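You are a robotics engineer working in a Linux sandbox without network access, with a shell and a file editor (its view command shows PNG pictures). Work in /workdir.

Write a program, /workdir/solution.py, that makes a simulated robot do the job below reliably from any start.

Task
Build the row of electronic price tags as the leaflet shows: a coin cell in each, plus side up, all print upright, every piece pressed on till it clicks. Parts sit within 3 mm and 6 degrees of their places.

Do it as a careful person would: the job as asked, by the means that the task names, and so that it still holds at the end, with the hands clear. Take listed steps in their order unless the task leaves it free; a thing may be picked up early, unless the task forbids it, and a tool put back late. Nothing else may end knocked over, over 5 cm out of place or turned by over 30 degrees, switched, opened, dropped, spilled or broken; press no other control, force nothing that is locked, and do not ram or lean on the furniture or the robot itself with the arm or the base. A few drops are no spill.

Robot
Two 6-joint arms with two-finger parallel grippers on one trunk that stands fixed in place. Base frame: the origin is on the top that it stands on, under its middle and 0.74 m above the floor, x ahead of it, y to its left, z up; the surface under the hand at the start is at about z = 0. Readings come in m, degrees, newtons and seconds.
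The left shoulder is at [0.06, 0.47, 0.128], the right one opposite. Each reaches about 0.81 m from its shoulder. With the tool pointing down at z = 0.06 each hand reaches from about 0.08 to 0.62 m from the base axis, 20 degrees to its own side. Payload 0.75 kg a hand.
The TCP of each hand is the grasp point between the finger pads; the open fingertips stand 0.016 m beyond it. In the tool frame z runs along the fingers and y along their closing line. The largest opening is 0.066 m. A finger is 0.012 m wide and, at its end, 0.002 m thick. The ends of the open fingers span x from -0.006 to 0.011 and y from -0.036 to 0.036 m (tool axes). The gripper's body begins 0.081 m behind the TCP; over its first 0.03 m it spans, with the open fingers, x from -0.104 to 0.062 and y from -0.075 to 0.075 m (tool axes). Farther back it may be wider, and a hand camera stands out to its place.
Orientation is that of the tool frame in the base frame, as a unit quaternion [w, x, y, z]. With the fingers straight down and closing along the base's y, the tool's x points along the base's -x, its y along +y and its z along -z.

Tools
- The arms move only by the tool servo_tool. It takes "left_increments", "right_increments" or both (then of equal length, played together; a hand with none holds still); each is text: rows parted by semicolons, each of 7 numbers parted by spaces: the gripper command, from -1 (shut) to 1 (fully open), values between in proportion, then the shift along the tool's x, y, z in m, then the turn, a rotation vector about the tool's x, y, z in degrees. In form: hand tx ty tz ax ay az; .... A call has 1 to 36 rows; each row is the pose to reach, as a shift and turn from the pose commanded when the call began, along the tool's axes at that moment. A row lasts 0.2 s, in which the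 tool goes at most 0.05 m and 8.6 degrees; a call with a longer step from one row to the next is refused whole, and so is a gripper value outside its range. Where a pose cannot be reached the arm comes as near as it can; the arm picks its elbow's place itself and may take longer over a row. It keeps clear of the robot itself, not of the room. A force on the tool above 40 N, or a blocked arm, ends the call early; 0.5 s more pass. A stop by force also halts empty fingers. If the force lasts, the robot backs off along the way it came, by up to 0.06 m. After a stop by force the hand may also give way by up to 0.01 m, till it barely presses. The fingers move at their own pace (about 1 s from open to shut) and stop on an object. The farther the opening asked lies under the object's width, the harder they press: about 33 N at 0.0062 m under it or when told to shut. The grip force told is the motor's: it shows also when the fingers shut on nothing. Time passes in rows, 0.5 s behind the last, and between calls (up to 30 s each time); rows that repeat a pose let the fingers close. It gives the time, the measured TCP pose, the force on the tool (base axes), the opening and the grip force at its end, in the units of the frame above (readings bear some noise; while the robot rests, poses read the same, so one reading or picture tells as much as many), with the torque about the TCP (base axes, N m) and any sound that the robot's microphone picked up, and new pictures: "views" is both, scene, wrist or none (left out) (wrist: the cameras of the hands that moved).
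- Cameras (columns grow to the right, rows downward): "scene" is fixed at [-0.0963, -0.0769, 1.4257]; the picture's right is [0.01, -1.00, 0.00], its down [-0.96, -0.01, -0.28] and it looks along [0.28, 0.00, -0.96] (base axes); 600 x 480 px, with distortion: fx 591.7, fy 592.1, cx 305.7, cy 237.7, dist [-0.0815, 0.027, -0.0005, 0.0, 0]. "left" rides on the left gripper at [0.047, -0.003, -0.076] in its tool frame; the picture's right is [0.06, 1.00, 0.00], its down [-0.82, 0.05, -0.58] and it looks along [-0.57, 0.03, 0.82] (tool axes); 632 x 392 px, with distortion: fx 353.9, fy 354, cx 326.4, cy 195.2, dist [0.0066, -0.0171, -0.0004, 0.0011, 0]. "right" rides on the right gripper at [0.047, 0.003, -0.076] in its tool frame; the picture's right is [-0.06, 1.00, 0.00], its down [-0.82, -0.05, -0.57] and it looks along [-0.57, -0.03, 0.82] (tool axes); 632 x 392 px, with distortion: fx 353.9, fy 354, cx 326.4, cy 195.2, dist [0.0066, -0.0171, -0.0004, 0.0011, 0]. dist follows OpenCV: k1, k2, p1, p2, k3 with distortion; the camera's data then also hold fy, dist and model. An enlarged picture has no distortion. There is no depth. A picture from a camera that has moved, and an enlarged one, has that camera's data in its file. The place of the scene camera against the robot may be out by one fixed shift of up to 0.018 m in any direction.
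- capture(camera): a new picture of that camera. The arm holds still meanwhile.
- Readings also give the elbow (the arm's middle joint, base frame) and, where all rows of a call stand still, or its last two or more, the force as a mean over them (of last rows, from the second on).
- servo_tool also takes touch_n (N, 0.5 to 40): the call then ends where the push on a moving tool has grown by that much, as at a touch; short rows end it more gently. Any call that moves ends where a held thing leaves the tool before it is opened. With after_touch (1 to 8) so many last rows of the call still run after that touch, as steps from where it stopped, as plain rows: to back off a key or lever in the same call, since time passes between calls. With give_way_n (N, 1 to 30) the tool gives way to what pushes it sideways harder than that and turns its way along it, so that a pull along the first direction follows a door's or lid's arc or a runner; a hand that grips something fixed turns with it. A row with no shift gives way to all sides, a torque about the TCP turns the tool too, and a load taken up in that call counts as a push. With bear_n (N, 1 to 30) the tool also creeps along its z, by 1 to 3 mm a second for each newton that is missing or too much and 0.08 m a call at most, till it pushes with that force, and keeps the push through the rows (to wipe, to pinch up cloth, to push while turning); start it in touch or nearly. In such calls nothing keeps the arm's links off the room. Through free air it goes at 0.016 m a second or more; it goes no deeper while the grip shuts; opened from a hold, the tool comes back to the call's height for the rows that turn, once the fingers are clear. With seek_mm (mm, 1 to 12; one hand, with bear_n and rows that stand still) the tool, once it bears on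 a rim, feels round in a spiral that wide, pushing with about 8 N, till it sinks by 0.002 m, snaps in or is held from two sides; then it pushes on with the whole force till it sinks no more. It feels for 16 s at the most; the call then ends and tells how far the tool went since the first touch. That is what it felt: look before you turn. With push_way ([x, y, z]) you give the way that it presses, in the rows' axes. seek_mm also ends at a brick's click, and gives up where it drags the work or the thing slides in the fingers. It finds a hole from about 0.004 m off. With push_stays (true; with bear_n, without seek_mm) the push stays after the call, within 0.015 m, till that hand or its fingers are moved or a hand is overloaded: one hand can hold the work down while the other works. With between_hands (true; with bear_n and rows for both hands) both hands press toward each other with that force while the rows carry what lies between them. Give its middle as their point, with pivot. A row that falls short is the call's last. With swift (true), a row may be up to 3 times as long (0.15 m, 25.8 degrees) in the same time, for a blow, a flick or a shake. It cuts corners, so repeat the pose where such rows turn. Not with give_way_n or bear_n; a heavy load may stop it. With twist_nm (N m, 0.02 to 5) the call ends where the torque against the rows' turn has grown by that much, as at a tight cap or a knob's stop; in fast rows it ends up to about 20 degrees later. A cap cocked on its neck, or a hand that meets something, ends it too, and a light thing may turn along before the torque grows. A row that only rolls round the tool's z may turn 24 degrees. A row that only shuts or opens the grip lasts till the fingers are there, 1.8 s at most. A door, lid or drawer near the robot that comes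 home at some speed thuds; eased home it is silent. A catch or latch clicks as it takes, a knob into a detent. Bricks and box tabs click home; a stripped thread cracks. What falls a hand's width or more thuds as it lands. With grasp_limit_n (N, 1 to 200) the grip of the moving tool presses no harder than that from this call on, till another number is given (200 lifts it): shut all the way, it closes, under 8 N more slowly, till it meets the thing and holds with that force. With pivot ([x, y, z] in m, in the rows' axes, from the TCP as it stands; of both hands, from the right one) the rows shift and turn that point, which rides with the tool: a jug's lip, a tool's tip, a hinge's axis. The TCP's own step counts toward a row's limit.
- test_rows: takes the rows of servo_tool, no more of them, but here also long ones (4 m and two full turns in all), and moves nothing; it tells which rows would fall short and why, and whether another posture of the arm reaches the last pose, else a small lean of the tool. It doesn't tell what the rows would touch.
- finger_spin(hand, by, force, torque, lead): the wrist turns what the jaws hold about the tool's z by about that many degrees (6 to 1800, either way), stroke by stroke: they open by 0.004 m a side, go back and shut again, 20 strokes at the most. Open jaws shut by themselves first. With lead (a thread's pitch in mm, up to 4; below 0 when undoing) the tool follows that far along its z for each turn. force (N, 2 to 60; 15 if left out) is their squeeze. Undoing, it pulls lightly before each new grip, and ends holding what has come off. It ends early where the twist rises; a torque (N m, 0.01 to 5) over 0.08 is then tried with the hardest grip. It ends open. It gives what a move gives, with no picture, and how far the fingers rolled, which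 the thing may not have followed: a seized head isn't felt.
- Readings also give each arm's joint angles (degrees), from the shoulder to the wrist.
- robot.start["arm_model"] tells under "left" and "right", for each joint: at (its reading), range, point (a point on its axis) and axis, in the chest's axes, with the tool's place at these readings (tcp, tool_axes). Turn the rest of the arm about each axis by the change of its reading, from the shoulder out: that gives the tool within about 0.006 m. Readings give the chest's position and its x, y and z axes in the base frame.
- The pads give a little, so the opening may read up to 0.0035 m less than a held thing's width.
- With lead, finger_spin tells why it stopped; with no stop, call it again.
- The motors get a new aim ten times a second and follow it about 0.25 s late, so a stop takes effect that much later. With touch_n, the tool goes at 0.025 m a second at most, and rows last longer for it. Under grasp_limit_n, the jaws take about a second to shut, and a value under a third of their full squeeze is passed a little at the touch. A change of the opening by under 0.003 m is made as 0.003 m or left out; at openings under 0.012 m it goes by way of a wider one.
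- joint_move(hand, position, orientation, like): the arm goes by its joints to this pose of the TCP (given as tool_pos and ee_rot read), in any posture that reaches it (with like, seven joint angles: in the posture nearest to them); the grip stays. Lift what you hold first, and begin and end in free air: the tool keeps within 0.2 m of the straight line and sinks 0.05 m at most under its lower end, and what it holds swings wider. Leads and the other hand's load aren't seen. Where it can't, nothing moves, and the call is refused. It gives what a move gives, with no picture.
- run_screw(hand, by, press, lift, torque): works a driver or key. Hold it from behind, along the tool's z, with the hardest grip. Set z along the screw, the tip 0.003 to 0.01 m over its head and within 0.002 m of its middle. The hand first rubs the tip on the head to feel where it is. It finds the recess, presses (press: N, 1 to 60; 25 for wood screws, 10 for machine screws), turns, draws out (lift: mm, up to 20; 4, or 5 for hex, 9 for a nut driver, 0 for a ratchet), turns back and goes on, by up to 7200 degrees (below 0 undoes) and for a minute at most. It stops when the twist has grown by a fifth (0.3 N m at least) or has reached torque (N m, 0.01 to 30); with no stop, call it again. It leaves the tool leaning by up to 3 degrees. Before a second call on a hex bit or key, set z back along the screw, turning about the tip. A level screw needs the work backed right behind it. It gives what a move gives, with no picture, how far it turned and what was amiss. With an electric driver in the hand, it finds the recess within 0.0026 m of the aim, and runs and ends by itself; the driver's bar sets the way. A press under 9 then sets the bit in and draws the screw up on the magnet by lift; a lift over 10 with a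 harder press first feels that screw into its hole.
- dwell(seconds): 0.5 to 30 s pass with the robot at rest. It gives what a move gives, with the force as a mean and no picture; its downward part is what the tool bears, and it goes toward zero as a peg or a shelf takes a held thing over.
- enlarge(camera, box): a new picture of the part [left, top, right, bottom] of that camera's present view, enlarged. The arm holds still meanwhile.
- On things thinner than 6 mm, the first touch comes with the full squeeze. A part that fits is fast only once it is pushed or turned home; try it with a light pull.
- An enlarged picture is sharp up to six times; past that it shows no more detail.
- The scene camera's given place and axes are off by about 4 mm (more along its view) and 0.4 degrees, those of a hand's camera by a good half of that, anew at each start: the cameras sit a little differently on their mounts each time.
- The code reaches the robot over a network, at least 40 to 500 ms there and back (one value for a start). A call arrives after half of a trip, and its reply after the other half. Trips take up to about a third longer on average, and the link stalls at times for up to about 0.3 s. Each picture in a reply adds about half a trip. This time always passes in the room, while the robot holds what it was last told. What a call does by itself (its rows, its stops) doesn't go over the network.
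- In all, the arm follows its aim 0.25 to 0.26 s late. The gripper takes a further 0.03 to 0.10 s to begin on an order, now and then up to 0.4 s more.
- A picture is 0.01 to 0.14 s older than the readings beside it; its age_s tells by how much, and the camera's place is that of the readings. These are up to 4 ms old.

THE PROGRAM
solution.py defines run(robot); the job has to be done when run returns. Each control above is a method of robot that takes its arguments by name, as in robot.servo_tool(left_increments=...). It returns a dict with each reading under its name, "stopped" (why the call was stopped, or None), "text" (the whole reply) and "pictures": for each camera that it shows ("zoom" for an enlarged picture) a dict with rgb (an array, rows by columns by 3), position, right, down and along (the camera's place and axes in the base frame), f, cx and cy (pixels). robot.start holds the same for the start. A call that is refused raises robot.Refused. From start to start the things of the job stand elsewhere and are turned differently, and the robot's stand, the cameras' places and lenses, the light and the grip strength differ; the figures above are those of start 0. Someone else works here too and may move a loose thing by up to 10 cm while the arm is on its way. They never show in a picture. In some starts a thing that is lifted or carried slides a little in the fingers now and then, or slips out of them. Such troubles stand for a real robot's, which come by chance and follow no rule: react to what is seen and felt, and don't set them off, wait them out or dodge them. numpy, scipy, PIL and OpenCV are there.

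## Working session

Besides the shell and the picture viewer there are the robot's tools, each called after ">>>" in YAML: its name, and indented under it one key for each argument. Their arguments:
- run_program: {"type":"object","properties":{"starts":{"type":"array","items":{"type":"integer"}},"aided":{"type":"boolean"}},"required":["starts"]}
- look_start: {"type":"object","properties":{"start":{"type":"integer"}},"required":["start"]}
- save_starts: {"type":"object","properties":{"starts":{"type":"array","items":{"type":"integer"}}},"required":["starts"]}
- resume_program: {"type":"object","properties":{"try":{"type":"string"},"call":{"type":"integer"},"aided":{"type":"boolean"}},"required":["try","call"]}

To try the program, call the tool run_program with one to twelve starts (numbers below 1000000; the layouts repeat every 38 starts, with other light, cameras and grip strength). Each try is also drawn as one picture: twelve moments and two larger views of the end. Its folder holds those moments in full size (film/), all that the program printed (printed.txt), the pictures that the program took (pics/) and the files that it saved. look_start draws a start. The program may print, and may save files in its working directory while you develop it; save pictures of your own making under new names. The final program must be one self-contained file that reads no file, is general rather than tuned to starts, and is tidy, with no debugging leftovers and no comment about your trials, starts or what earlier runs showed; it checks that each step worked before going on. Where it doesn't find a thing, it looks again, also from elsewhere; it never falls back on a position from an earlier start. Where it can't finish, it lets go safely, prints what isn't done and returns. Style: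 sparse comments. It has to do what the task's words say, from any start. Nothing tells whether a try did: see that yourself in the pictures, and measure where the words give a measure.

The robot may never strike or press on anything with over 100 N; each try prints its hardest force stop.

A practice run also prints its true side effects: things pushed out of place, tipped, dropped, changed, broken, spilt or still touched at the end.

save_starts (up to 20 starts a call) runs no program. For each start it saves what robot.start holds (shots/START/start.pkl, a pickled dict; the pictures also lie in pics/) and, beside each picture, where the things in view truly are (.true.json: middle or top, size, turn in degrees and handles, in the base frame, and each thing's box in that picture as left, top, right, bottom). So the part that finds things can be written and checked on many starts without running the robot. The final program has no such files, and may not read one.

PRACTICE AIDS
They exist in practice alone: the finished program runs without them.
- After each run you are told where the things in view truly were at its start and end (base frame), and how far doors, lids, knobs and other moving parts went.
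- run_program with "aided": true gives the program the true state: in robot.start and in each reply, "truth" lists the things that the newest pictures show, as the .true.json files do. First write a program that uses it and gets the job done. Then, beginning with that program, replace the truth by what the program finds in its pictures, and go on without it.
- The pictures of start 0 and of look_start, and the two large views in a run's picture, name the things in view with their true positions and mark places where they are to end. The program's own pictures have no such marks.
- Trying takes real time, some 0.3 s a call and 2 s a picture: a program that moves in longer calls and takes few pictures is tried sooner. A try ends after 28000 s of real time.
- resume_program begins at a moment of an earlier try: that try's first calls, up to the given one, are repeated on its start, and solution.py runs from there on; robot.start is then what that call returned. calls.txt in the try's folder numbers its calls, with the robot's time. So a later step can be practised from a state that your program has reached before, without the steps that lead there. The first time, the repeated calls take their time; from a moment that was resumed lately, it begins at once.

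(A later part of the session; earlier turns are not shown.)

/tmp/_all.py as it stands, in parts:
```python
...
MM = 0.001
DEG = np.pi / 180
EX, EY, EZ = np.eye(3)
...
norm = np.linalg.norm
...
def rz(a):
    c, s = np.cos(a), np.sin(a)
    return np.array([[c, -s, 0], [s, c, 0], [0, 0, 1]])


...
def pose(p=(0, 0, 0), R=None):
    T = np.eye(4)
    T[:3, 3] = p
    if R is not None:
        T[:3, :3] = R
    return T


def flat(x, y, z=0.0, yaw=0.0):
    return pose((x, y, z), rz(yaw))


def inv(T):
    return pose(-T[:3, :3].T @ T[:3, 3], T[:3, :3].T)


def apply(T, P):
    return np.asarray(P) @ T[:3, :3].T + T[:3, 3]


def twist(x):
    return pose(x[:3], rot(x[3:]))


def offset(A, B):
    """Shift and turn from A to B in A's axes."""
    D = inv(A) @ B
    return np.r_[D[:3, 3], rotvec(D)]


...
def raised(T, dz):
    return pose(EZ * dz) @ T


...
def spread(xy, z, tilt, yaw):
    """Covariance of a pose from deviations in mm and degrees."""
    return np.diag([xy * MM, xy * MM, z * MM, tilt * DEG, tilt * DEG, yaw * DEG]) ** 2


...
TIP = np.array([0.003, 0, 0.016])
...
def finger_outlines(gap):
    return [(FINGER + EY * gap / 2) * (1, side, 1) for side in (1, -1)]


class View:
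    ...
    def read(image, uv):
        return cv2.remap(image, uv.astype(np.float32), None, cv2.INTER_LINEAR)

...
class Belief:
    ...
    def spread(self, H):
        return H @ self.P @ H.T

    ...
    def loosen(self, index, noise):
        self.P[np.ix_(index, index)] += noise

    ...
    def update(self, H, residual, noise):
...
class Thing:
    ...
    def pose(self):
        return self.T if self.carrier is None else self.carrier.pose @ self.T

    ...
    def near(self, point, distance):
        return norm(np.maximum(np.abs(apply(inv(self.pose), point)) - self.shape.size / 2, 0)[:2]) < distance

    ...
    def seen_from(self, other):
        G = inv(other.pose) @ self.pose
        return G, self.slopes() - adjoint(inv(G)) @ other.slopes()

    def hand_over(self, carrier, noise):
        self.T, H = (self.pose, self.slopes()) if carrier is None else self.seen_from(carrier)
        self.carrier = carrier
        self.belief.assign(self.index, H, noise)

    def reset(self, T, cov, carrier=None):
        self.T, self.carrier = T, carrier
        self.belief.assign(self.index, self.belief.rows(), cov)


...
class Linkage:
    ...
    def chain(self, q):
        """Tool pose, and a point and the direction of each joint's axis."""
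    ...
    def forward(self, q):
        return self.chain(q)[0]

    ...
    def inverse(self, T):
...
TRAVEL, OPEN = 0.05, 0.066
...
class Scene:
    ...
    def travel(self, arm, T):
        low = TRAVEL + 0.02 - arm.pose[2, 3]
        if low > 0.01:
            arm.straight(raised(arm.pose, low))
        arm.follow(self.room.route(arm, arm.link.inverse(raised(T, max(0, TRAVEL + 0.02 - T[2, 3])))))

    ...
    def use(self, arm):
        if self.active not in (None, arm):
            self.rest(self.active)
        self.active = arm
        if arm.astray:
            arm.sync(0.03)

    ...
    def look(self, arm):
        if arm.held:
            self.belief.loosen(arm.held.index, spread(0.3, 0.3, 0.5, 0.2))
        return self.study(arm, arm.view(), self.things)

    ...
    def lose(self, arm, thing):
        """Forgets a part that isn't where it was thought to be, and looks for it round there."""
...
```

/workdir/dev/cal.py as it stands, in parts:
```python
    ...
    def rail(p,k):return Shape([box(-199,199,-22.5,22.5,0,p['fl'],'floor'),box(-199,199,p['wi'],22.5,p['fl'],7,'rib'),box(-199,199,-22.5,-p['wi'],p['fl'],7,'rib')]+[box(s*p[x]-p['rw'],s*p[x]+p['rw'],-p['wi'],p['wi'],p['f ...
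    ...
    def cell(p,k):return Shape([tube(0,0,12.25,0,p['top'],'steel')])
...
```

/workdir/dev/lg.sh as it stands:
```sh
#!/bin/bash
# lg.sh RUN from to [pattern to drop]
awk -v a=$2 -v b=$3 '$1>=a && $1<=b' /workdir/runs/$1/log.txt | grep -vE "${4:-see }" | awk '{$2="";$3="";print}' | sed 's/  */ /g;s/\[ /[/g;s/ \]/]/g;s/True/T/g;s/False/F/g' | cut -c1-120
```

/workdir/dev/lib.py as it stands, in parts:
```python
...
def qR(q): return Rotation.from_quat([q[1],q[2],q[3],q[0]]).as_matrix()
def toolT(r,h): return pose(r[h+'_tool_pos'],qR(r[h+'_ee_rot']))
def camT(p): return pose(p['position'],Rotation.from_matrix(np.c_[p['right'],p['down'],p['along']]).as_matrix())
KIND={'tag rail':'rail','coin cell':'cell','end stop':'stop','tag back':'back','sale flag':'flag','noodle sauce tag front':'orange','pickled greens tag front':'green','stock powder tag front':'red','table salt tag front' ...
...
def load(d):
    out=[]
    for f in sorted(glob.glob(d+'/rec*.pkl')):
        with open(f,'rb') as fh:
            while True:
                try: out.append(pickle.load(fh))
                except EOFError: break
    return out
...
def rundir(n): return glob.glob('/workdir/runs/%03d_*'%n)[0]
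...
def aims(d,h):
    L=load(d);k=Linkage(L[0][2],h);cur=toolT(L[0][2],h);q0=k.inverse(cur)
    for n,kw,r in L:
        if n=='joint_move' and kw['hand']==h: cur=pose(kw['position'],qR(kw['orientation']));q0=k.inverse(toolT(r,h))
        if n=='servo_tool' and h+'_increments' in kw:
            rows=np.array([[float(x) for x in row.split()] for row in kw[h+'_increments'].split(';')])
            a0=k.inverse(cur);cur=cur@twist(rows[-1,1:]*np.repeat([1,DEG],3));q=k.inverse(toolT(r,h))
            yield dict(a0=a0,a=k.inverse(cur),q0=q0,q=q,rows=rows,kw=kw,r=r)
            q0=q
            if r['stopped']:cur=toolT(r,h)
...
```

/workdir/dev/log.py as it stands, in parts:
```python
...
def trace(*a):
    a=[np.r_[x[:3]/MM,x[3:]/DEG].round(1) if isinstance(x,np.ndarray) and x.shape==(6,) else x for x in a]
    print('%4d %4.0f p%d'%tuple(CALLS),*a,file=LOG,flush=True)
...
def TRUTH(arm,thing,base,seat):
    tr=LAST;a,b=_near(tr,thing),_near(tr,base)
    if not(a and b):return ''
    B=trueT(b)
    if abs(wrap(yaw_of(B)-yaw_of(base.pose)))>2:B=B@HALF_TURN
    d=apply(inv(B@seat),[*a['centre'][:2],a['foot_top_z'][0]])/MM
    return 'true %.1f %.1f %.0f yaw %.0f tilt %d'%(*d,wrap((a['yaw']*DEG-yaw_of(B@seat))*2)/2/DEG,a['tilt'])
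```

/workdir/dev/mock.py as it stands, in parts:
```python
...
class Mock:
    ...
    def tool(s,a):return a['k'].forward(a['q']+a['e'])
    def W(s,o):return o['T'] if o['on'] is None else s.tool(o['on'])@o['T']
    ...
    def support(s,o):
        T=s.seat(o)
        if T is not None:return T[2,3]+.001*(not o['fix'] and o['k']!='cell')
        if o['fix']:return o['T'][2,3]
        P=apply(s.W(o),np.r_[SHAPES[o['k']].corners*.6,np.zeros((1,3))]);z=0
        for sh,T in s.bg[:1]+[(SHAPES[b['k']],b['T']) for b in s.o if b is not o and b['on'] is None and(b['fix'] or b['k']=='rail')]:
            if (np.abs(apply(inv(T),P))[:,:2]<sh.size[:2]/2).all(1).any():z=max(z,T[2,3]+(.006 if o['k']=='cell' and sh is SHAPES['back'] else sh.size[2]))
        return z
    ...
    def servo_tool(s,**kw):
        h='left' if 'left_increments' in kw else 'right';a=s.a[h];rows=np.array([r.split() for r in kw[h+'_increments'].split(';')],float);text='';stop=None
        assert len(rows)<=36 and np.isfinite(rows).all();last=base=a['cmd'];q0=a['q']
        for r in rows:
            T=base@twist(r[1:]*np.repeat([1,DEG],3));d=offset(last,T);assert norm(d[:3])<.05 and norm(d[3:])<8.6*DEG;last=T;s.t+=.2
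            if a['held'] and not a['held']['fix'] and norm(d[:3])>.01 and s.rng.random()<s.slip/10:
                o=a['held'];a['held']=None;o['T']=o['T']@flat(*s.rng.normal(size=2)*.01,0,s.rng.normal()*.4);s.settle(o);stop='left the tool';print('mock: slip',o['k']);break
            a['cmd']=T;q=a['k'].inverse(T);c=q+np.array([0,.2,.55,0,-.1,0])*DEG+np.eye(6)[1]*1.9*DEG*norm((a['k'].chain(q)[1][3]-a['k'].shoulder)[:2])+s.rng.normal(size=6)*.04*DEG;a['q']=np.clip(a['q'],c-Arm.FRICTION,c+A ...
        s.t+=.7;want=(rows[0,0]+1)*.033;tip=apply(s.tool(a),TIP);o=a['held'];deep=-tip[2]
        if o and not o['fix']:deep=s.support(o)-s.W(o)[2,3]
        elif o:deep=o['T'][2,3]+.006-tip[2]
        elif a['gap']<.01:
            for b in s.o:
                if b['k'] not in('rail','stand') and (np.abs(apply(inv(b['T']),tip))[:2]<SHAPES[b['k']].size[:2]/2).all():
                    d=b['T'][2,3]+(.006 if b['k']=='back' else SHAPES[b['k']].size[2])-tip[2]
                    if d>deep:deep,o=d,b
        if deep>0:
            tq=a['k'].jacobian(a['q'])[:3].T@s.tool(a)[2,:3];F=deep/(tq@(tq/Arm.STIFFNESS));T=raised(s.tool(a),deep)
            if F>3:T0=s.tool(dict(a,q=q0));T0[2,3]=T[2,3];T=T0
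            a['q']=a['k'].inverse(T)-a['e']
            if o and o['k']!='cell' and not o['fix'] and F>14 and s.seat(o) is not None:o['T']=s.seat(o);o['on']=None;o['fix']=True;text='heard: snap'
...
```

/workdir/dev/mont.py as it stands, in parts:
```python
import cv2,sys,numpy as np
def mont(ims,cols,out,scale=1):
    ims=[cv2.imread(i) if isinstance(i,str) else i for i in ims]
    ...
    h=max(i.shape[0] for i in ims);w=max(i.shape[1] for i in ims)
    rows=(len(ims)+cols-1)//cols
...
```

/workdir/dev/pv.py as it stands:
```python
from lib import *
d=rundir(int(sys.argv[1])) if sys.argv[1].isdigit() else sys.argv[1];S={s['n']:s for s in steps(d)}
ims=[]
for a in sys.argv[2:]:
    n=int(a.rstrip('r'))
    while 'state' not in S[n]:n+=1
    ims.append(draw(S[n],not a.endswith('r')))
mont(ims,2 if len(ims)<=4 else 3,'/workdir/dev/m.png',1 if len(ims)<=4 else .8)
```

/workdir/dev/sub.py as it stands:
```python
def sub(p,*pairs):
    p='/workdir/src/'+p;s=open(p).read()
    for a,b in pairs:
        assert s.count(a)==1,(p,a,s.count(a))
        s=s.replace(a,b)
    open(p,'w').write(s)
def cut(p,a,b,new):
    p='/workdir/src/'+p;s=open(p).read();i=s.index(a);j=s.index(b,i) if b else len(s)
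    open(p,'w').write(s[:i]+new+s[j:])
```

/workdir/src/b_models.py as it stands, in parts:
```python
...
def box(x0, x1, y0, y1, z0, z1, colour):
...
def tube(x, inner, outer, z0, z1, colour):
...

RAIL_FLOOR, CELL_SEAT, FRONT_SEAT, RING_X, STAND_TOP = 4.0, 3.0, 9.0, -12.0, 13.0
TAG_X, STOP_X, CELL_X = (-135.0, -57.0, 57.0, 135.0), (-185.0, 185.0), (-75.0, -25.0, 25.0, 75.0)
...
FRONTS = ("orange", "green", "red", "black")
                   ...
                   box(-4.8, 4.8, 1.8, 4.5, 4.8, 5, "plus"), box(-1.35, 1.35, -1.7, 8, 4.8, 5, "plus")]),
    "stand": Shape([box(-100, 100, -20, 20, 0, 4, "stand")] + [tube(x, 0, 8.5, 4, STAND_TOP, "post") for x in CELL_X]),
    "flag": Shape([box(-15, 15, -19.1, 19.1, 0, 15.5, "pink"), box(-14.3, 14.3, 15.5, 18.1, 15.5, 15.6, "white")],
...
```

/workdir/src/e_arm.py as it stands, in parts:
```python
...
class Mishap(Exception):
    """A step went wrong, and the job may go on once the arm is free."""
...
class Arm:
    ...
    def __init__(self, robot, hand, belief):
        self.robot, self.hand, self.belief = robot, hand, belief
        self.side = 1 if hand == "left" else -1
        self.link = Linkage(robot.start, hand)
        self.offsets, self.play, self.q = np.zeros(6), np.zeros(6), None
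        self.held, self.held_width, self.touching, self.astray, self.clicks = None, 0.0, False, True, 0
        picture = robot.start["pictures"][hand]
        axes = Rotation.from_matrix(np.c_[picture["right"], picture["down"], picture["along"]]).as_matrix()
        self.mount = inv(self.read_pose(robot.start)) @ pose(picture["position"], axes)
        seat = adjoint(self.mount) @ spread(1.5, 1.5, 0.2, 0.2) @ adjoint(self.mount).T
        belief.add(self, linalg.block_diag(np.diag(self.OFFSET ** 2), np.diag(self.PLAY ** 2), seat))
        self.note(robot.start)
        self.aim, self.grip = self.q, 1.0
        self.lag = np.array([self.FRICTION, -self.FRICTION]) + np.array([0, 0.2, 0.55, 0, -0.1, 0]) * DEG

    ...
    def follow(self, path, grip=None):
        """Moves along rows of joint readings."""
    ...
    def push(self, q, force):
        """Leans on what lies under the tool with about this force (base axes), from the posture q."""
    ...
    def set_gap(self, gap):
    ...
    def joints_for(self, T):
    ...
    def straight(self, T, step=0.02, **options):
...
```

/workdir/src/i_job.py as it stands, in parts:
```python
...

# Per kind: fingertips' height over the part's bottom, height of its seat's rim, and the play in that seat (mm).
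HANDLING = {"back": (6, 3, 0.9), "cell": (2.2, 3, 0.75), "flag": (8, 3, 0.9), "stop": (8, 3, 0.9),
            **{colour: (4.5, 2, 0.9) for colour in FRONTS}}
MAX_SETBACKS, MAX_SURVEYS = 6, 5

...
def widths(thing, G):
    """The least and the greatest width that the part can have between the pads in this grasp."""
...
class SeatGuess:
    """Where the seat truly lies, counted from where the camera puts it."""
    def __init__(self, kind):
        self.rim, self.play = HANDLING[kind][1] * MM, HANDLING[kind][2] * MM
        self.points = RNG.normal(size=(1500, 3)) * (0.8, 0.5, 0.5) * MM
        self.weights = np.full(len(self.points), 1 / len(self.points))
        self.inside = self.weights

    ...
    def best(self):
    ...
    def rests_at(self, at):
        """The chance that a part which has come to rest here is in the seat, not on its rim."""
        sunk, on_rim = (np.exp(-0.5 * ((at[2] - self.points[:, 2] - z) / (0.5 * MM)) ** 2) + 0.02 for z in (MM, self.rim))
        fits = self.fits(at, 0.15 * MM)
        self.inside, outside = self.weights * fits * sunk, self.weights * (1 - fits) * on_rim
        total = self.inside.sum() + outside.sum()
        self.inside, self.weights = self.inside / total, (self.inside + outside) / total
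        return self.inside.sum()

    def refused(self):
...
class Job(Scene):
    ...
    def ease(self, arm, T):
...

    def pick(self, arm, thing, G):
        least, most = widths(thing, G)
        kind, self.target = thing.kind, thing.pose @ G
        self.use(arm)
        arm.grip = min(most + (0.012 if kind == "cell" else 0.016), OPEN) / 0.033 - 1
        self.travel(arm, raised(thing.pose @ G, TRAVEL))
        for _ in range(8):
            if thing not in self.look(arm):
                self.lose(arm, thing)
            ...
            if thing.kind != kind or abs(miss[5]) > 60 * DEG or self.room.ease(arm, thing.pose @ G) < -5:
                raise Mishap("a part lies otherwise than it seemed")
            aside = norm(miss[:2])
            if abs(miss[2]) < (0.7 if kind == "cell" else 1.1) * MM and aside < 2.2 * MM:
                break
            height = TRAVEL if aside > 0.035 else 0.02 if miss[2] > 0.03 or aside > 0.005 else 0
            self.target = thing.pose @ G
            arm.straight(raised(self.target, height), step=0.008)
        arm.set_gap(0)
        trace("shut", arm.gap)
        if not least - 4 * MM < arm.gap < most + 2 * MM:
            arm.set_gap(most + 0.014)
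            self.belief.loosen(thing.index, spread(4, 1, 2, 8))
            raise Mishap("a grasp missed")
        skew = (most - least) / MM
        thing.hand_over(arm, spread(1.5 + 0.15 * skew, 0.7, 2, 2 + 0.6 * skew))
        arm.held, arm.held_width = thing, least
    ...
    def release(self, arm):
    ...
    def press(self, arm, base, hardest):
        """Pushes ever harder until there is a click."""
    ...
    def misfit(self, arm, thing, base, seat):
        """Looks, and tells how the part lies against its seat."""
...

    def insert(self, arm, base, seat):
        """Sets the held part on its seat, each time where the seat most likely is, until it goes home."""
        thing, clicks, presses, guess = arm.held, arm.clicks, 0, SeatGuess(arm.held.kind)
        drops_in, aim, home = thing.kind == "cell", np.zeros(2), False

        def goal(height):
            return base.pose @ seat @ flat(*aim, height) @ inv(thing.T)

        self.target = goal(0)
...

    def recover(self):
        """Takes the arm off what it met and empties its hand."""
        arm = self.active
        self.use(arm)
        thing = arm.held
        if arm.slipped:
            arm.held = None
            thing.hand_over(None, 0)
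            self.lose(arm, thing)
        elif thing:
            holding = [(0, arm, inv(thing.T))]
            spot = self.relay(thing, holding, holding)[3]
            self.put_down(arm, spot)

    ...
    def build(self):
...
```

View /workdir/dev/m.png

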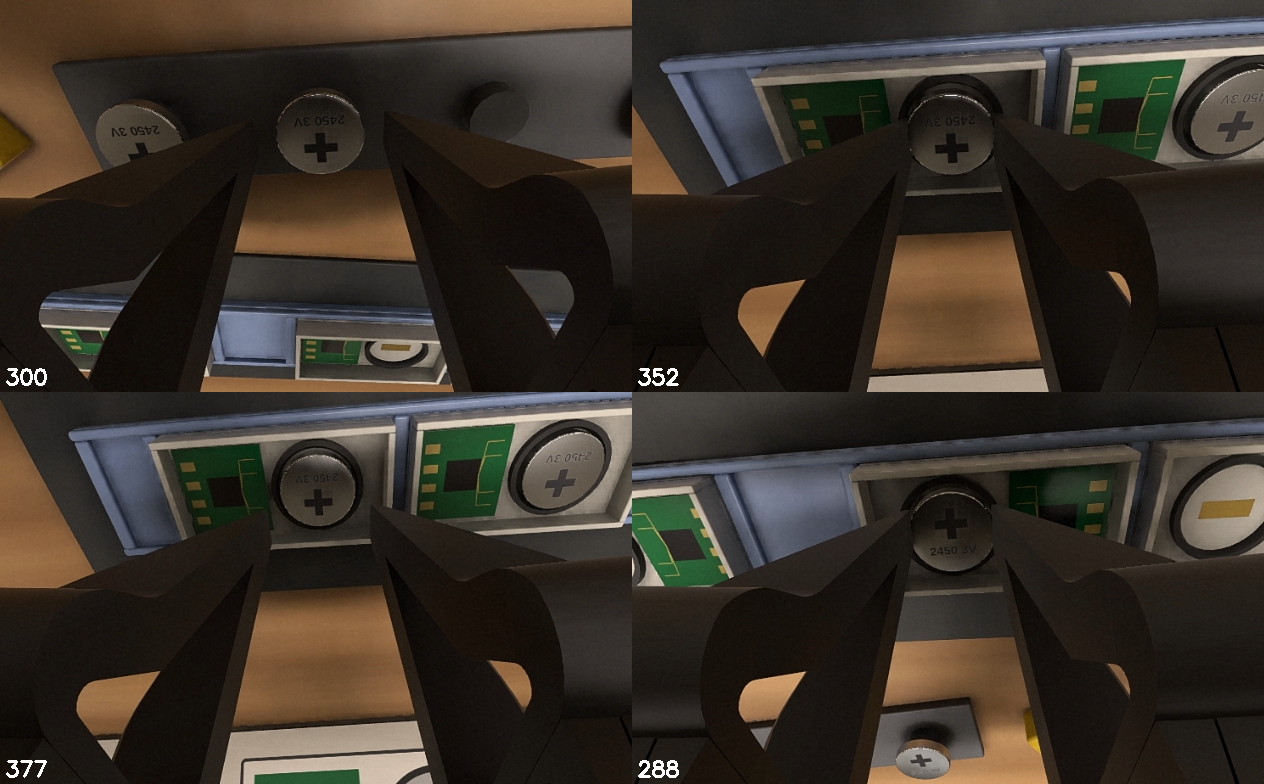

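```bash
cd /workdir/dev; cat > t18.py <<'EOF'
from lib import *
d=rundir(int(sys.argv[1]));h=sys.argv[2];a,b=int(sys.argv[3]),int(sys.argv[4])
L=load(d);k=Linkage(L[0][2],h);cur=toolT(L[0][2],h);n=0;q0=k.inverse(cur)
for name,kw,r in L:
    if name in('state','start'):continue
    n+=1
    if name=='joint_move' and kw['hand']==h: cur=pose(kw['position'],qR(kw['orientation']));q0=k.inverse(toolT(r,h))
    if name=='servo_tool' and h+'_increments' in kw:
        rows=np.array([[float(x) for x in row.split()] for row in kw[h+'_increments'].split(';')])
        A=[k.inverse(cur@twist(x[1:]*np.repeat([1,DEG],3))) for x in rows];cur=k.forward(A[-1]);q=k.inverse(toolT(r,h))
        reach=norm((k.chain(q)[1][3]-k.shoulder)[:2]);g=np.eye(6)[1]*1.9*DEG*reach
        if a<=n<=b and len(A)>1:print(n,len(A),'dq',(q-q0)/DEG,'lag',(q-A[-2]-g)/DEG,'dp',(toolT(r,h)[:3,3]-k.forward(q0)[:3,3])/MM)
        q0=q
EOF
python3 t18.py 19 right 179 196; python3 t18.py 19 right 292 330;  ./lg.sh 019_start0 414 800 "see |hover|down" | grep -E -B1 -A4 "shut" | grep -vE "^--" | cut -c1-90
```

```text
179 16 dq [ 25.43  21.14 -37.84  -0.4   16.09 -71.87] lag [-0.25 -0.83  1.48  0.12 -0.04  0.05] dp [-110.8  209.9   10. ]
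181 6 dq [-0.03  1.53  3.16  0.01 -4.44 -0.29] lag [-0.2  -0.74  0.36  0.12  0.18  0.08] dp [  0.2  -0.2 -30.7]
183 5 dq [-0.02  1.21  1.85 -0.17 -3.52  0.47] lag [-0.26 -0.62  0.28  0.02 -0.1  -0.15] dp [  1.3   1.2 -20.8]
185 3 dq [ 0.04 -0.05  0.58  0.11 -0.49 -0.57] lag [-0.2   0.91  0.5   0.03 -0.3   0.04] dp [-1.1 -0.7 -2.5]
187 3 dq [ 0.01 -0.04 -0.02 -0.    0.06  0.01] lag [-0.22  1.    0.51  0.21 -0.02 -0.5 ] dp [-0.1  0.   0.5]
189 3 dq [ 0.01  0.03 -0.08 -0.05  0.15  0.14] lag [-0.25  1.17 -0.08  0.25  0.43 -0.39] dp [ 0.  -0.2  0.1]
191 3 dq [-0.01 -0.02  0.18 -0.44 -0.61  0.23] lag [-0.25  1.21 -0.15 -0.09  0.14 -0.2 ] dp [ 1.9  0.6 -0.7]
193 3 dq [ 0.02 -0.08  0.38  0.22  0.05 -0.27] lag [-0.22  1.18  0.04 -0.07  0.28 -0.02] dp [-1.6 -1.4 -1.2]
195 3 dq [ 0.01 -0.51  0.67 -0.01 -0.67  0.02] lag [-0.23  0.85  0.62  0.11 -0.26 -0.28] dp [-0.1 -0.   1.4]
292 3 dq [ 0.02 -1.29 -1.42  0.1   2.62 -0.38] lag [-0.02  0.78  1.17  0.05 -0.16 -0.11] dp [-0.4  0.2 17.8]
293 27 dq [ 15.     2.31  -6.16   0.69   6.98 187.23] lag [-0.25 -0.72  1.38  0.06 -0.15 -0.4 ] dp [-107.8   74.5   10.9]
295 6 dq [-0.03  1.98  2.91 -0.31 -5.06 -0.06] lag [-0.25 -0.64  0.4  -0.1  -0.13  0.02] dp [  1.5   0.1 -31.7]
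297 5 dq [ 0.05  1.44  1.46 -0.   -2.9   0.17] lag [-0.27 -0.57  0.34 -0.1  -0.05 -0.04] dp [ -0.4   0.2 -19.6]
299 3 dq [-0.02 -0.11  0.04  0.01 -0.18 -0.14] lag [-0.38  0.94  0.47 -0.02 -0.06 -0.02] dp [0.4 0.5 0.8]
302 4 dq [ 0.   -2.32 -3.15  0.    5.47 -0.23] lag [-0.05  1.01  1.   -0.05 -0.07  0.01] dp [ 0.3  0.7 35.6]
304 8 dq [-23.13 -12.    19.14   1.68  -8.25 -15.93] lag [-0.13  0.81  0.35 -0.11 -0.26 -0.18] dp [ 111.6 -155.8    3.7]
306 5 dq [ 0.44  2.22  1.96 -0.46 -3.32  0.79] lag [-0.4  -0.72  0.43  0.19  0.05 -0.61] dp [ -3.2  -0.4 -26.1]
308 3 dq [-0.36  1.43 -0.59  1.17  0.26 -0.94] lag [ 0.22 -0.85  1.43  0.02 -0.11  0.39] dp [-0.2  0.9 -8.1]
310 6 dq [ 0.35  0.35  0.59 -0.97 -1.71  0.57] lag [-0.21 -0.7  -0.01 -0.06  0.3  -0.09] dp [ 1.5  0.9 -5.4]
311 8 dq [ 0.01  0.2  -0.3  -0.01  0.26  0.01] lag [-0.08 -0.88 -0.22  0.07  0.13 -0.12] dp [ 0.4  0.4 -0.2]
313 3 dq [ 0.03 -0.96  0.51 -0.26 -0.12  0.05] lag [-0.12  0.8   0.45 -0.03 -0.38  0.28] dp [-0.4 -1.1  5. ]
315 6 dq [ 0.16  0.62  0.06 -0.47 -0.78  0.5 ] lag [-0.37 -0.68  0.    0.03  0.05 -0.28] dp [ 1.1  0.7 -5. ]
316 8 dq [ 0.05  0.05 -0.04 -0.1   0.07  0.1 ] lag [-0.04 -1.04  0.03 -0.06 -0.06 -0.03] dp [-0.1 -0.  -0.2]
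318 3 dq [-0.07 -0.58 -0.   -0.09  0.5  -0.25] lag [-0.45  1.    0.21  0.05 -0.23  0.02] dp [-0.  -1.1  4.4]
320 6 dq [ 0.21  0.19  0.55 -0.48 -0.83  0.56] lag [-0.41 -0.98  0.36 -0.03  0.04 -0.32] dp [-0.7 -0.4 -3.9]
321 8 dq [ 0.01  0.09 -0.08 -0.   -0.01  0.01] lag [-0.08 -1.   -0.    0.01 -0.14 -0.12] dp [ 0.2  0.3 -0.3]
323 3 dq [ 0.38 -0.62  0.02 -0.2   0.76  0.48] lag [-0.09  0.68  1.54 -0.16 -0.21 -0.02] dp [-2.8  0.5  4.6]
325 6 dq [-0.05  0.43  0.24  0.1  -0.91 -0.22] lag [ 0.21 -0.98  0.36  0.06  0.08  0.18] dp [ 0.8  0.6 -4.3]
326 8 dq [-0.01 -0.    0.08  0.   -0.23 -0.01] lag [-0.1  -1.09  0.15  0.01 -0.37 -0.14] dp [ 0.3  0.2 -0.3]
328 3 dq [-0.15 -0.23 -0.69  0.1   0.84 -0.32] lag [ 0.14  0.95  1.05  0.08 -0.37 -0.05] dp [1.8 0.5 4.9]
330 6 dq [ 0.09  0.39  0.38 -0.29 -0.7   0.36] lag [-0.2  -0.83  0.12  0.07  0.06 -0.43] dp [-0.3 -0.5 -4.7]
424 pick miss cell [-1.1 -1.2 -0.4 -0.3 0.3 0.2]
425 shut 0.0229
427 held [0.1 1. 0. 1.1 -0.4 -0.1]
433 miss cell [0.8 -1.4 7.8 0.5 0.1 0.] T T true 1.0 -1.4 7 yaw 0 tilt 1
436 miss cell [1.2 -0.9 1.9 0.1 0.1 0.2] T T true 1.0 -0.4 1 yaw 0 tilt 1
438 miss cell [2.4 0.3 5. 0.4 -0.1 -0.3] T T true 3.0 0.7 4 yaw 0 tilt 1
512 pick miss cell [-1.4 0. 0.7 0.2 0.1 -0.1]
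513 shut 0.0229
515 held [0.1 -0.1 -0.9 -1.5 -0.3 0.4]
522 PLAN cell [0.12 -0.039 0.] -0.012 left -0.2
526 pick miss cell [1.6 -1.5 54. 1. -0.4 0.1]
528 pick miss cell [0.3 -1.8 20.3 -0.3 -0.1 0.2]
534 pick miss cell [-1.3 -0.6 0.7 0.1 0.1 0.1]
535 shut 0.0229
537 held [0. 0.4 -0.8 0.9 -0.6 0.]
540 lost cell 0.0 45
542 lost cell 0.0 0
544 lost cell 0.0 0
619 pick miss cell [-0.8 -0. 0.3 -0.4 -0. 0.4]
620 shut 0.0229
622 held [-0.2 0.6 -0.5 0.9 -0.1 -0.7]
626 lost cell 0.91 22
628 lost cell 0.93 27
628 miss cell [-0.4 0.5 5.5 -2.8 -2.5 -0.8] T T true -1.0 0.5 5 yaw 0 tilt 4
706 pick miss cell [0.2 0.8 -0.2 -0.5 0.5 0.1]
707 shut 0.0229
709 held [-0.1 -1.9 0.3 -0.3 0.3 0.]
715 miss cell [0.6 1.1 5.8 0.3 -0.3 0.] T T true 1.0 0.6 5 yaw 0 tilt 2
718 miss cell [-0.6 0.8 1.5 1. -0.2 0.1] T T true 0.0 -0.4 1 yaw 0 tilt 2
720 miss cell [-0.4 0.6 5.3 -0.1 0.2 0.2] T T true 0.0 -0.4 5 yaw 0 tilt 1
795 pick miss cell [1.4 0.8 -0.5 -0.1 -0.1 -0.1]
796 shut 0.0298
797 MISHAP a grasp missed
```

```bash
cd /workdir/dev; ./lg.sh 019_start0 428 800 "see |hover|pick miss" | awk '/miss cell/{l=$0;next} /down/{print l,$3;l="";next} {if(l)print l;l="";print}' | sed 's/miss cell//;s/yaw.*tilt/t/' | cut -c1-80 | awk 'NR<=17 || NR>=22' | head -95; python3 pv.py 19 540r 560r 612r 640r 699r 786r
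```

```text
436  [1.2 -0.9 1.9 0.1 0.1 0.2] T T true 1.0 -0.4 1 t 1 0.18
443  [1.2 -0.4 1.8 0. -0. -0.1] T T true 1.0 -0.4 1 t 0 0.24
448  [0.9 -0.9 2. -0.3 -0.2 0.] T T true 1.0 -0.4 1 t 1 0.12
453  [-0.2 -0.8 2.2 -0.2 -0.1 0.1] T T true 0.0 -0.4 1 t 1 0.03
458  [0.4 0.2 2. 0.3 -0.3 0.1] T T true 1.0 0.6 1 t 1 0.04
463  [-0.1 -0.3 1.9 0.4 -0.2 0.] T T true 0.0 -0.4 1 t 1 0.02
468  [-0.3 0.7 1.8 0.5 -0.1 -0.1] T T true -0.0 0.6 1 t 1 0.02
473  [-0.8 0.7 1.6 0.4 -0.3 0.1] T T true -1.0 0.5 1 t 1 0.03
478  [-1. -0.3 1.6 0.3 -0.1 0.1] T T true -1.0 -0.5 1 t 0 0.02
485  [0.7 0.6 2.4 -0.1 -0. 0.2] T T true 0.9 1.6 1 t 0 0.02
490  [0.2 0.6 2. 0.2 -0.2 0.1] T T true -0.0 0.6 1 t 0 0.0
495  [-0.7 0.9 1.8 0.3 -0.3 0.1] T T true -1.1 1.5 1 t 0 0.0
498  [-0.1 0.3 0.6 0.7 -0.5 -0.1] T T true -1.0 0.5 0 t 0
498 SEATED cell 13 0
498 PLAN cell [0.275 -0.074 0.015] -0.012 left -9.2
498 RELAY -0.39 right [0.12 -0.04 0.]
513 shut 0.0229
540 lost cell 0.0 45
542 lost cell 0.0 0
544 lost cell 0.0 0
544  [-0.1 1.9 6.7 0.6 -0.1 0.2] T T true -1.1 1.5 7 t 2
547 lost cell 0.0 0
547  [0.2 1.2 4.6 0.3 -0.1 -0.1] T T true -0.1 1.6 5 t 1 0.04
549 lost cell 0.81 21
549  [-0.6 -0.6 6.3 -0.8 0. -0.] T T true -1.0 -0.5 7 t 1
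552 lost cell 0.0 0
552  [-0.6 0.6 4.7 -0.2 -0.2 0.1] T T true -1.0 0.5 5 t 0 0.04
554 lost cell 0.0 0
554  [0.5 1. 5.8 -0.2 -0. 0.1] T T true -0.0 0.6 6 t 0
557 lost cell 0.0 0
557  [0.1 1.1 4.8 0. -0.1 0.1] T T true -0.0 0.6 5 t 1 0.0
559 lost cell 0.0 0
559  [0.4 0.7 5.2 -0.1 0. 0.2] T T true -0.0 0.6 5 t 1
562 lost cell 0.0 0
562  [0. 0.4 4.9 0. 0. 0.] T T true -0.0 0.6 5 t 0 0.01
564 lost cell 0.88 17
564  [0.8 -1.3 5.2 -0.2 0.1 0.] T T true 0.0 -1.4 5 t 0
567 lost cell 0.0 0
567  [1.8 0.1 5.1 0.4 -0.2 -0.1] T T true 1.0 -0.4 5 t 1 0.07
569 lost cell 0.62 29
569  [0.5 -2. 5.9 -0.1 0.3 -0.2] T T true 0.1 -2.4 6 t 0
572 lost cell 0.0 0
572  [1.9 -0.8 5.5 0.4 -0.1 -0.1] T T true 1.0 -1.4 5 t 1 0.01
574 lost cell 0.9 20
574  [-0.1 -2.2 5.9 -0.2 0.3 -0.3] T T true -0.9 -2.5 5 t 0
576 lost cell 0.75 16
576  [1.9 -0.8 7.5 -0.3 -0.1 -0.2] T T true 1.0 -1.4 7 t 1
579 lost cell 0.0 0
579  [1.2 -0.8 5.5 0.3 0.2 -0.] T T true 1.0 -1.4 5 t 1 0.04
581 lost cell 0.0 24
581  [2.3 -0. 6.9 -0. 0.1 -0.2] T T true 2.0 -0.3 6 t 1
584 lost cell 0.0 0
584  [2.4 0.5 5.7 0.3 -0.1 -0.2] T T true 2.0 0.7 5 t 1 0.06
586 lost cell 0.0 0
586  [1.7 -0.2 5.7 0.5 0.1 -0.3] T T true 2.0 -0.3 5 t 1
589 lost cell 0.0 0
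589  [1.5 -0.1 5.8 0.2 0.1 -0.2] T T true 2.0 -0.3 5 t 1 0.31
591 lost cell 0.87 15
591  [1.1 -0.8 6.1 0.2 0.3 -0.2] T T true 2.0 -1.3 5 t 1
594 lost cell 0.0 0
594  [1.2 -1. 5.9 0.6 -0. -0.2] T T true 1.0 -1.4 5 t 1 0.04
596 lost cell 0.71 21
596  [1. -1.9 6.2 0.3 0.1 -0.2] T T true 1.1 -2.4 5 t 1
599 lost cell 0.0 0
599  [2.9 0.1 6.2 0.9 -0.5 -0.3] T T true 2.0 -0.3 5 t 2 0.07
601 lost cell 1.0 16
601  [1.8 -1.3 7.3 -0. -0.1 -0.3] T T true 1.0 -1.4 6 t 2
604 lost cell 0.5 32
604  [2.5 -0.5 6.1 0.5 -0.2 -0.3] T T true 2.0 -0.3 5 t 2 0.12
606 lost cell 0.0 0
606  [1.3 0.5 6.5 -0.5 -0.2 0.1] T T true 2.0 0.7 5 t 2
609 lost cell 0.0 0
609  [0.9 0.3 5.7 0.2 -0.2 0.1] T T true 0.0 -0.4 5 t 1 0.34
612 lost cell 0.0 0
612  [0.4 -0.1 5.5 -0.5 0.1 0.2] T T true -0.0 0.6 5 t 0
612 MISHAP a cell part didn't go home
612 PLAN cell [0.391 0.095 0.017] -0.012 left -0.2
615 lost cell 0.0 0
617 lost cell 0.0 0
619 lost cell 0.0 0
620 shut 0.0229
622 held [-0.2 0.6 -0.5 0.9 -0.1 -0.7]
626 lost cell 0.91 22
628 lost cell 0.93 27
628  [-0.4 0.5 5.5 -2.8 -2.5 -0.8] T T true -1.0 0.5 5 t 4
631 lost cell 0.78 27
631  [0.6 1.1 6.3 2.8 -0.8 0.1] T T true -0.1 1.6 5 t 1 0.12
633 lost cell 0.0 0
636  [0.6 2.3 5. 0.1 -0.8 0.4] T T true 0.9 2.6 5 t 1 0.0
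638 lost cell 0.0 0
638  [-1. 0.1 6.7 -0.3 0.3 0.1] T T true -1.0 0.5 6 t 2
641 lost cell 0.94 16
641  [0.5 1.4 5.2 0.1 -0.3 0.1] T T true -0.0 0.6 5 t 1 0.02
643 lost cell 0.93 15
643  [-0.2 1.2 5.8 -0.2 -0.1 0.1] T T true -0.0 0.6 5 t 1
```

View /workdir/dev/m.png

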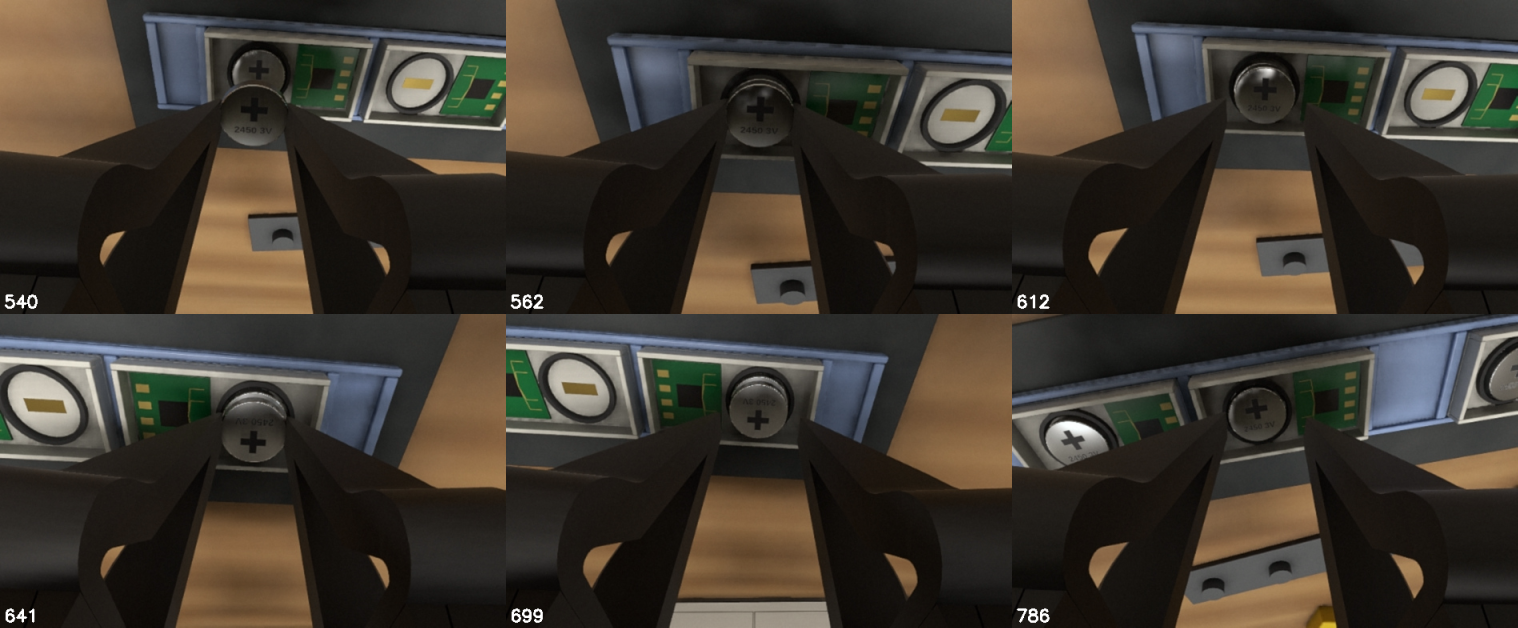

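```bash
cd /workdir/dev; cat > _e.py <<'EOF'
from sub import *
cut('i_job.py','# Per kind:','MAX_SETBACKS','''# Per kind, in mm: the fingertips' height over the part's bottom; the part's height over its seat
# when it rests in the seat's mouth and when it rests on the rim; the seat's play.
HANDLING = {"back": (6, 1, 3, 0.9), "cell": (2.6, 0.3, 2.6, 0.75), "flag": (8, 1, 3, 0.9), "stop": (8, 1, 3, 0.9),
            **{colour: (5, 1, 2, 0.9) for colour in FRONTS}}
''')
sub('i_job.py',
('self.rim, self.play = HANDLING[kind][1] * MM, HANDLING[kind][2] * MM','self.mouth, self.rim, self.play = np.array(HANDLING[kind][1:]) * MM'),
('for z in (MM, self.rim))','for z in (self.mouth, self.rim))'))
cut('i_job.py','    def pick(self','        arm.set_gap(0)','''    def feel_ground(self, arm, thing, G):
        """Touches what the part lies on with the open fingertips, to learn where they end."""
        on_post = self.stand.near(thing.pose[:3, 3], MM) and thing.pose[2, 3] > 0.008
        ground = (STAND_PLATE - STAND_TOP) * MM * on_post
        arm.touching = True
        arm.straight(raised(thing.pose @ G, ground - HANDLING[thing.kind][0] * MM - 0.005), step=0.005)
        if thing in self.look(arm):
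            seen, H = thing.seen_from(arm)
            x, y, z = min(apply(inv(seen), np.vstack(finger_outlines(arm.gap))), key=lambda p: p[2])
            self.belief.update(-np.array([[0, 0, 1, y, -x, 0]]) @ H, np.array([ground - z]), (0.5 * MM) ** 2)
            trace("FELT", arm.hand, thing.kind, round((z - ground) / MM, 1), (arm.mount[:3, 3] / MM).round(1))
            arm.touches += 1

    def pick(self, arm, thing, G):
        least, most = widths(thing, G)
        kind, self.target = thing.kind, thing.pose @ G
        self.use(arm)
        arm.grip = min(most + (0.012 if kind == "cell" else 0.016), OPEN) / 0.033 - 1
        self.travel(arm, raised(thing.pose @ G, TRAVEL))
        to_feel = not self.rail.near(thing.pose[:3, 3], 0.03)
        for step in range(9):
            if thing not in self.look(arm):
                self.lose(arm, thing)
                raise Mishap("a part wasn't where it had been seen")
            miss = offset(thing.pose, arm.pose @ inv(G))
            trace("pick miss", thing.kind, miss)
            if thing.kind != kind or abs(miss[5]) > 60 * DEG or self.room.ease(arm, thing.pose @ G) < -5:
                raise Mishap("a part lies otherwise than it seemed")
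            aside, above = norm(miss[:2]), miss[2]
            if abs(above) < (0.04 * thing.shape.size[2] + (0.2 + 0.1 * step) * MM) and aside < 2.2 * MM:
                break
            self.target = thing.pose @ G
            if aside > 0.005 or above > 0.03:
                arm.straight(raised(self.target, TRAVEL if aside > 0.035 else 0.02), step=0.008)
                continue
            if to_feel:
                self.feel_ground(arm, thing, G)
            # The joints' friction is foreseeable only on a way that leads down for some length.
            if to_feel or above < 0.005:
                arm.straight(raised(thing.pose @ G, 0.01))
            to_feel = arm.touching = False
            arm.straight(thing.pose @ G, step=0.006)
        else:
            raise Mishap("the hand didn't get to its grasp")
''')
cut('i_job.py','    def insert(self','    def recover','''    def lower(self, arm, base, seat):
        """Sets the held part down, each time where its seat most likely is; True once it is in."""
        thing, clicks, presses, guess = arm.held, arm.clicks, 0, SeatGuess(arm.held.kind)
        drops_in, aim = thing.kind == "cell", np.zeros(2)

        def goal(height):
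            return base.pose @ seat @ flat(*aim, height) @ inv(thing.T)

        self.target = goal(0)
        self.travel(arm, goal(0.04))
        found = self.look(arm)
        arm.straight(goal(guess.rim + 0.012), step=0.01)
        if not any(other is self.rail or other.seat is not None for other in found + self.look(arm)):
            self.things.remove(self.rail)
            raise Mishap("the rail wasn't where it had been seen")
        for attempt in range(14):
            arm.straight(goal(guess.rim + 0.0035))
            arm.touching = False
            trace("hover", (aim / MM).round(1))
            miss = self.misfit(arm, thing, base, seat)
            if norm(miss[:2] - aim) + abs(miss[5]) * thing.shape.size[0] / 2 * (not drops_in) > 2 * MM and attempt % 3 < 2:
                continue
            arm.touching = True
            arm.straight(goal(0), step=0.002)
            arm.push(arm.q, -4 * EZ)
            self.belief.loosen(self.rail.index, spread(0.5, 0.1, 0.1, 0.15))
            miss = self.misfit(arm, thing, base, seat)
            chance = guess.rests_at(miss)
            trace("down", attempt, round(chance, 2))
            if drops_in and (chance > 0.6 or norm(miss[:2]) < 0.2 * MM * attempt):
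                return True
            if not drops_in and arm.clicks == clicks and chance > 0.3 - 0.02 * attempt:
                presses += 1
                self.press(arm, base, 30 if presses < 3 else 40)
                guess.refused()
            if arm.clicks > clicks or presses == 5:
                break
            aim = guess.best()
        return arm.clicks > clicks

    def lies_in(self, arm, cell, seat):
        """Looks afresh whether a cell lies flat in its holder."""
        self.belief.loosen(cell.index, spread(1.5, 2, 6, 5))
        found = cell in self.look(arm)
        arm.straight(raised(arm.pose, 0.015))
        found |= cell in self.look(arm)
        miss, cov = offset(seat, cell.T)[:5], self.belief.P[np.ix_(cell.index, cell.index)] + spread(0.4, 0.3, 1, 1)
        doubt = miss @ np.linalg.solve(cov[:5, :5], miss)
        trace("LIES", offset(seat, cell.T), found, round(doubt, 1), TRUTH(arm, cell, cell.carrier, seat))
        return found and doubt < 12

    def coax(self, arm, cell, seat):
        """Rubs a cell that lies on its holder's rim toward the middle, with shut fingers."""
        back = cell.carrier
        astray = offset(seat, cell.T)[:3] * (1, 1, 0)
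        turn = (inv(back.pose) @ arm.pose)[:3, :3]

        def goal(shift):
            return back.pose @ pose(seat[:3, 3] + shift, turn) @ pose(-TIP)

        arm.straight(goal(astray + EZ * 0.02), grip=-1.0)
        self.look(arm)
        arm.touching = True
        arm.straight(goal(astray + EZ * 0.001), step=0.005)
        way = -astray / max(norm(astray), 1e-6)
        ring = [rz(angle) @ way * 0.002 + EZ * 0.001 for angle in np.array([0, 0, 45, 90, 0, -45, -90]) * DEG]
        arm.follow([arm.joints_for(goal(shift)) for shift in ring])
        arm.straight(goal(EZ * 0.022), step=0.007)
        arm.touching = False
        arm.set_gap(0.04)
        self.belief.loosen(self.rail.index, spread(1.0, 0.2, 0.2, 0.3))

    def insert(self, arm, base, seat):
        thing = arm.held
        home = self.lower(arm, base, seat)
        thing.hand_over(base, spread(0.5, 1, 2, 1.5))
        arm.held = None
        self.release(arm)
        if thing.kind == "cell":
            for attempt in range(4):
                home = self.lies_in(arm, thing, seat)
                if home or attempt == 3 or norm(offset(seat, thing.T)[:2]) > 0.005:
                    break
                self.coax(arm, thing, seat)
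        else:
            self.misfit(arm, thing, base, seat)
        if not home:
            thing.hand_over(None, spread(0.3, 0.3, 0.3, 0.3))
            raise Mishap(f"a {thing.kind} part didn't go home")
        trace("SEATED", thing.kind)
        thing.seat = seat
        thing.reset(pose(seat[:3, 3], thing.T[:3, :3]) if thing.kind == "cell" else seat, spread(0.3, 0.3, 0.2, 0.3), base)
        if thing.kind in FRONTS:
            for other in self.things:
                other.covered |= other is base or other.kind == "cell" and other.carrier is base

''')
sub('e_arm.py',('self.held, self.held_width, self.touching, self.astray, self.clicks = None, 0.0, False, True, 0','self.held, self.held_width, self.touching, self.astray = None, 0.0, False, True\n        self.clicks = self.touches = 0'))
sub('b_models.py',('RAIL_FLOOR, CELL_SEAT, FRONT_SEAT, RING_X, STAND_TOP = 4.0, 3.0, 9.0, -12.0, 13.0','RAIL_FLOOR, CELL_SEAT, FRONT_SEAT, RING_X, STAND_PLATE, STAND_TOP = 4.0, 3.0, 9.0, -12.0, 4.0, 13.0'),
('box(-100, 100, -20, 20, 0, 4, "stand")] + [tube(x, 0, 8.5, 4, STAND_TOP,','box(-100, 100, -20, 20, 0, STAND_PLATE, "stand")] + [tube(x, 0, 8.5, STAND_PLATE, STAND_TOP,'))
EOF
python3 _e.py
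cat > x8.py <<'EOF'
_lower=Job.lower
OFF=[1.0,1.5,2.0,3.0]
def lower(s,arm,base,seat):
    if arm.held.kind=='cell' and OFF:
        a=np.random.default_rng(int(CALLS[1])).uniform(0,6.28);r=OFF.pop()*MM
        seat=seat@flat(r*np.cos(a),r*np.sin(a));trace('OFFSET',round(r*np.cos(a)/MM,1),round(r*np.sin(a)/MM,1))
    return _lower(s,arm,base,seat)
Job.lower=lower
def run(robot):
    j=Job(robot);j.build()
EOF
python3 - <<'EOF'
s=open('mock.py').read()
s=s.replace("if o and not o['fix']:deep=s.support(o)-s.W(o)[2,3]","""if o and not o['fix']:
            q1=a['q'];T0=s.tool(dict(a,q=q0))
            if norm((T0-s.tool(a))[:3,3])<.03 and len(rows)==8 and (rows[-1]==rows[-3]).all():a['q']=q0
            z=s.support(o);a['q']=q1;deep=z-s.W(o)[2,3]""")
s=s.replace("        elif a['gap']<.01:","        elif a['gap']>.03:deep+=.004*any(b['k']=='stand' and (np.abs(apply(inv(b['T']),tip))[:2]<(.1,.02)).all() for b in s.o)\n        elif a['gap']<.01:")
open('mock.py','w').write(s)
EOF
cd ..; dev/build.sh dev/log.py dev/x7.py dev/rec.py; timeout 570 python3 dev/mock.py 0 2>&1 | tail -8; grep -E "MISHAP|SEATED|LOSE|FELT|LIES" /tmp/mock/log.txt | cut -c1-110 | head -40
```

```text
1558 solution.py
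mock: seated 15 of 15 sim 912 real 297
  39   87 p17 FELT left back 0.4 [ 48.3  -1.2 -76.2]
  60  112 p24 SEATED back
  67  124 p27 FELT left back -0.1 [ 48.4  -1.4 -76.1]
  88  151 p34 SEATED back
  95  161 p37 FELT left back -1.7 [ 48.9  -1.2 -75.6]
 117  197 p44 FELT right back 0.6 [ 48.    3.4 -75.8]
 138  223 p51 SEATED back
 146  237 p54 FELT left back 0.3 [ 48.8  -1.2 -75.7]
 168  272 p61 FELT right back 0.1 [ 48.    3.7 -75.8]
 194  304 p70 SEATED back
 201  316 p73 FELT right cell 0.1 [ 47.5   3.8 -75.9]
 221  337 p81 LIES [-0.1 -0.9  1.5 -4.4 -1.9 -0.7] True 8.5 true -0.2 -0.1 0 yaw 0 tilt 0
 221  337 p81 SEATED cell
 227  344 p84 FELT right cell 0.1 [ 47.3   3.8 -76. ]
 249  367 p93 LIES [ 0.4  0.2 -0.4 -0.1 -0.1 -0.1] True 0.9 true 0.2 0.0 0 yaw -0 tilt 0
 249  367 p93 SEATED cell
 256  380 p96 FELT left cell 0.8 [ 48.7  -1.  -75.8]
 281  407 p106 LIES [ 0.3 -0.5  0.9 -2.9  0.9  0.5] True 3.9 true 0.2 -0.0 0 yaw 0 tilt 0
 281  407 p106 SEATED cell
 287  419 p109 FELT left cell 0.6 [ 48.7  -1.1 -75.8]
 312  447 p119 LIES [ 0.1 -0.6 -1.5 -5.5 -0.2 -0.5] True 7.5 true 0.0 0.4 0 yaw 0 tilt 0
 312  447 p119 SEATED cell
 319  462 p122 FELT right black -0.1 [ 47.1   3.7 -76.1]
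 330  475 p126 MISHAP the rail wasn't where it had been seen
 376  569 p145 FELT right black -0.1 [ 47.1   3.7 -76. ]
 397  596 p152 SEATED black
 404  607 p155 FELT right green -0.2 [ 47.1   3.6 -76. ]
 425  634 p162 SEATED green
 432  646 p165 FELT right red -1.9 [ 47.4   3.6 -75.8]
 453  673 p172 SEATED red
 460  683 p175 FELT right orange 0.1 [ 47.3   3.7 -75.8]
 482  722 p182 FELT left orange 0.4 [ 48.7  -1.1 -75.9]
 503  747 p189 SEATED orange
 511  762 p192 FELT right flag 0.2 [ 47.3   3.7 -75.8]
 532  792 p199 SEATED flag
 539  805 p202 FELT right stop 0.2 [ 47.3   3.8 -75.8]
 560  833 p209 SEATED stop
 567  845 p212 FELT right stop 0.1 [ 47.3   3.8 -75.8]
 589  879 p219 FELT left stop 0.2 [ 48.6  -1.2 -75.9]
 610  907 p226 SEATED stop
```

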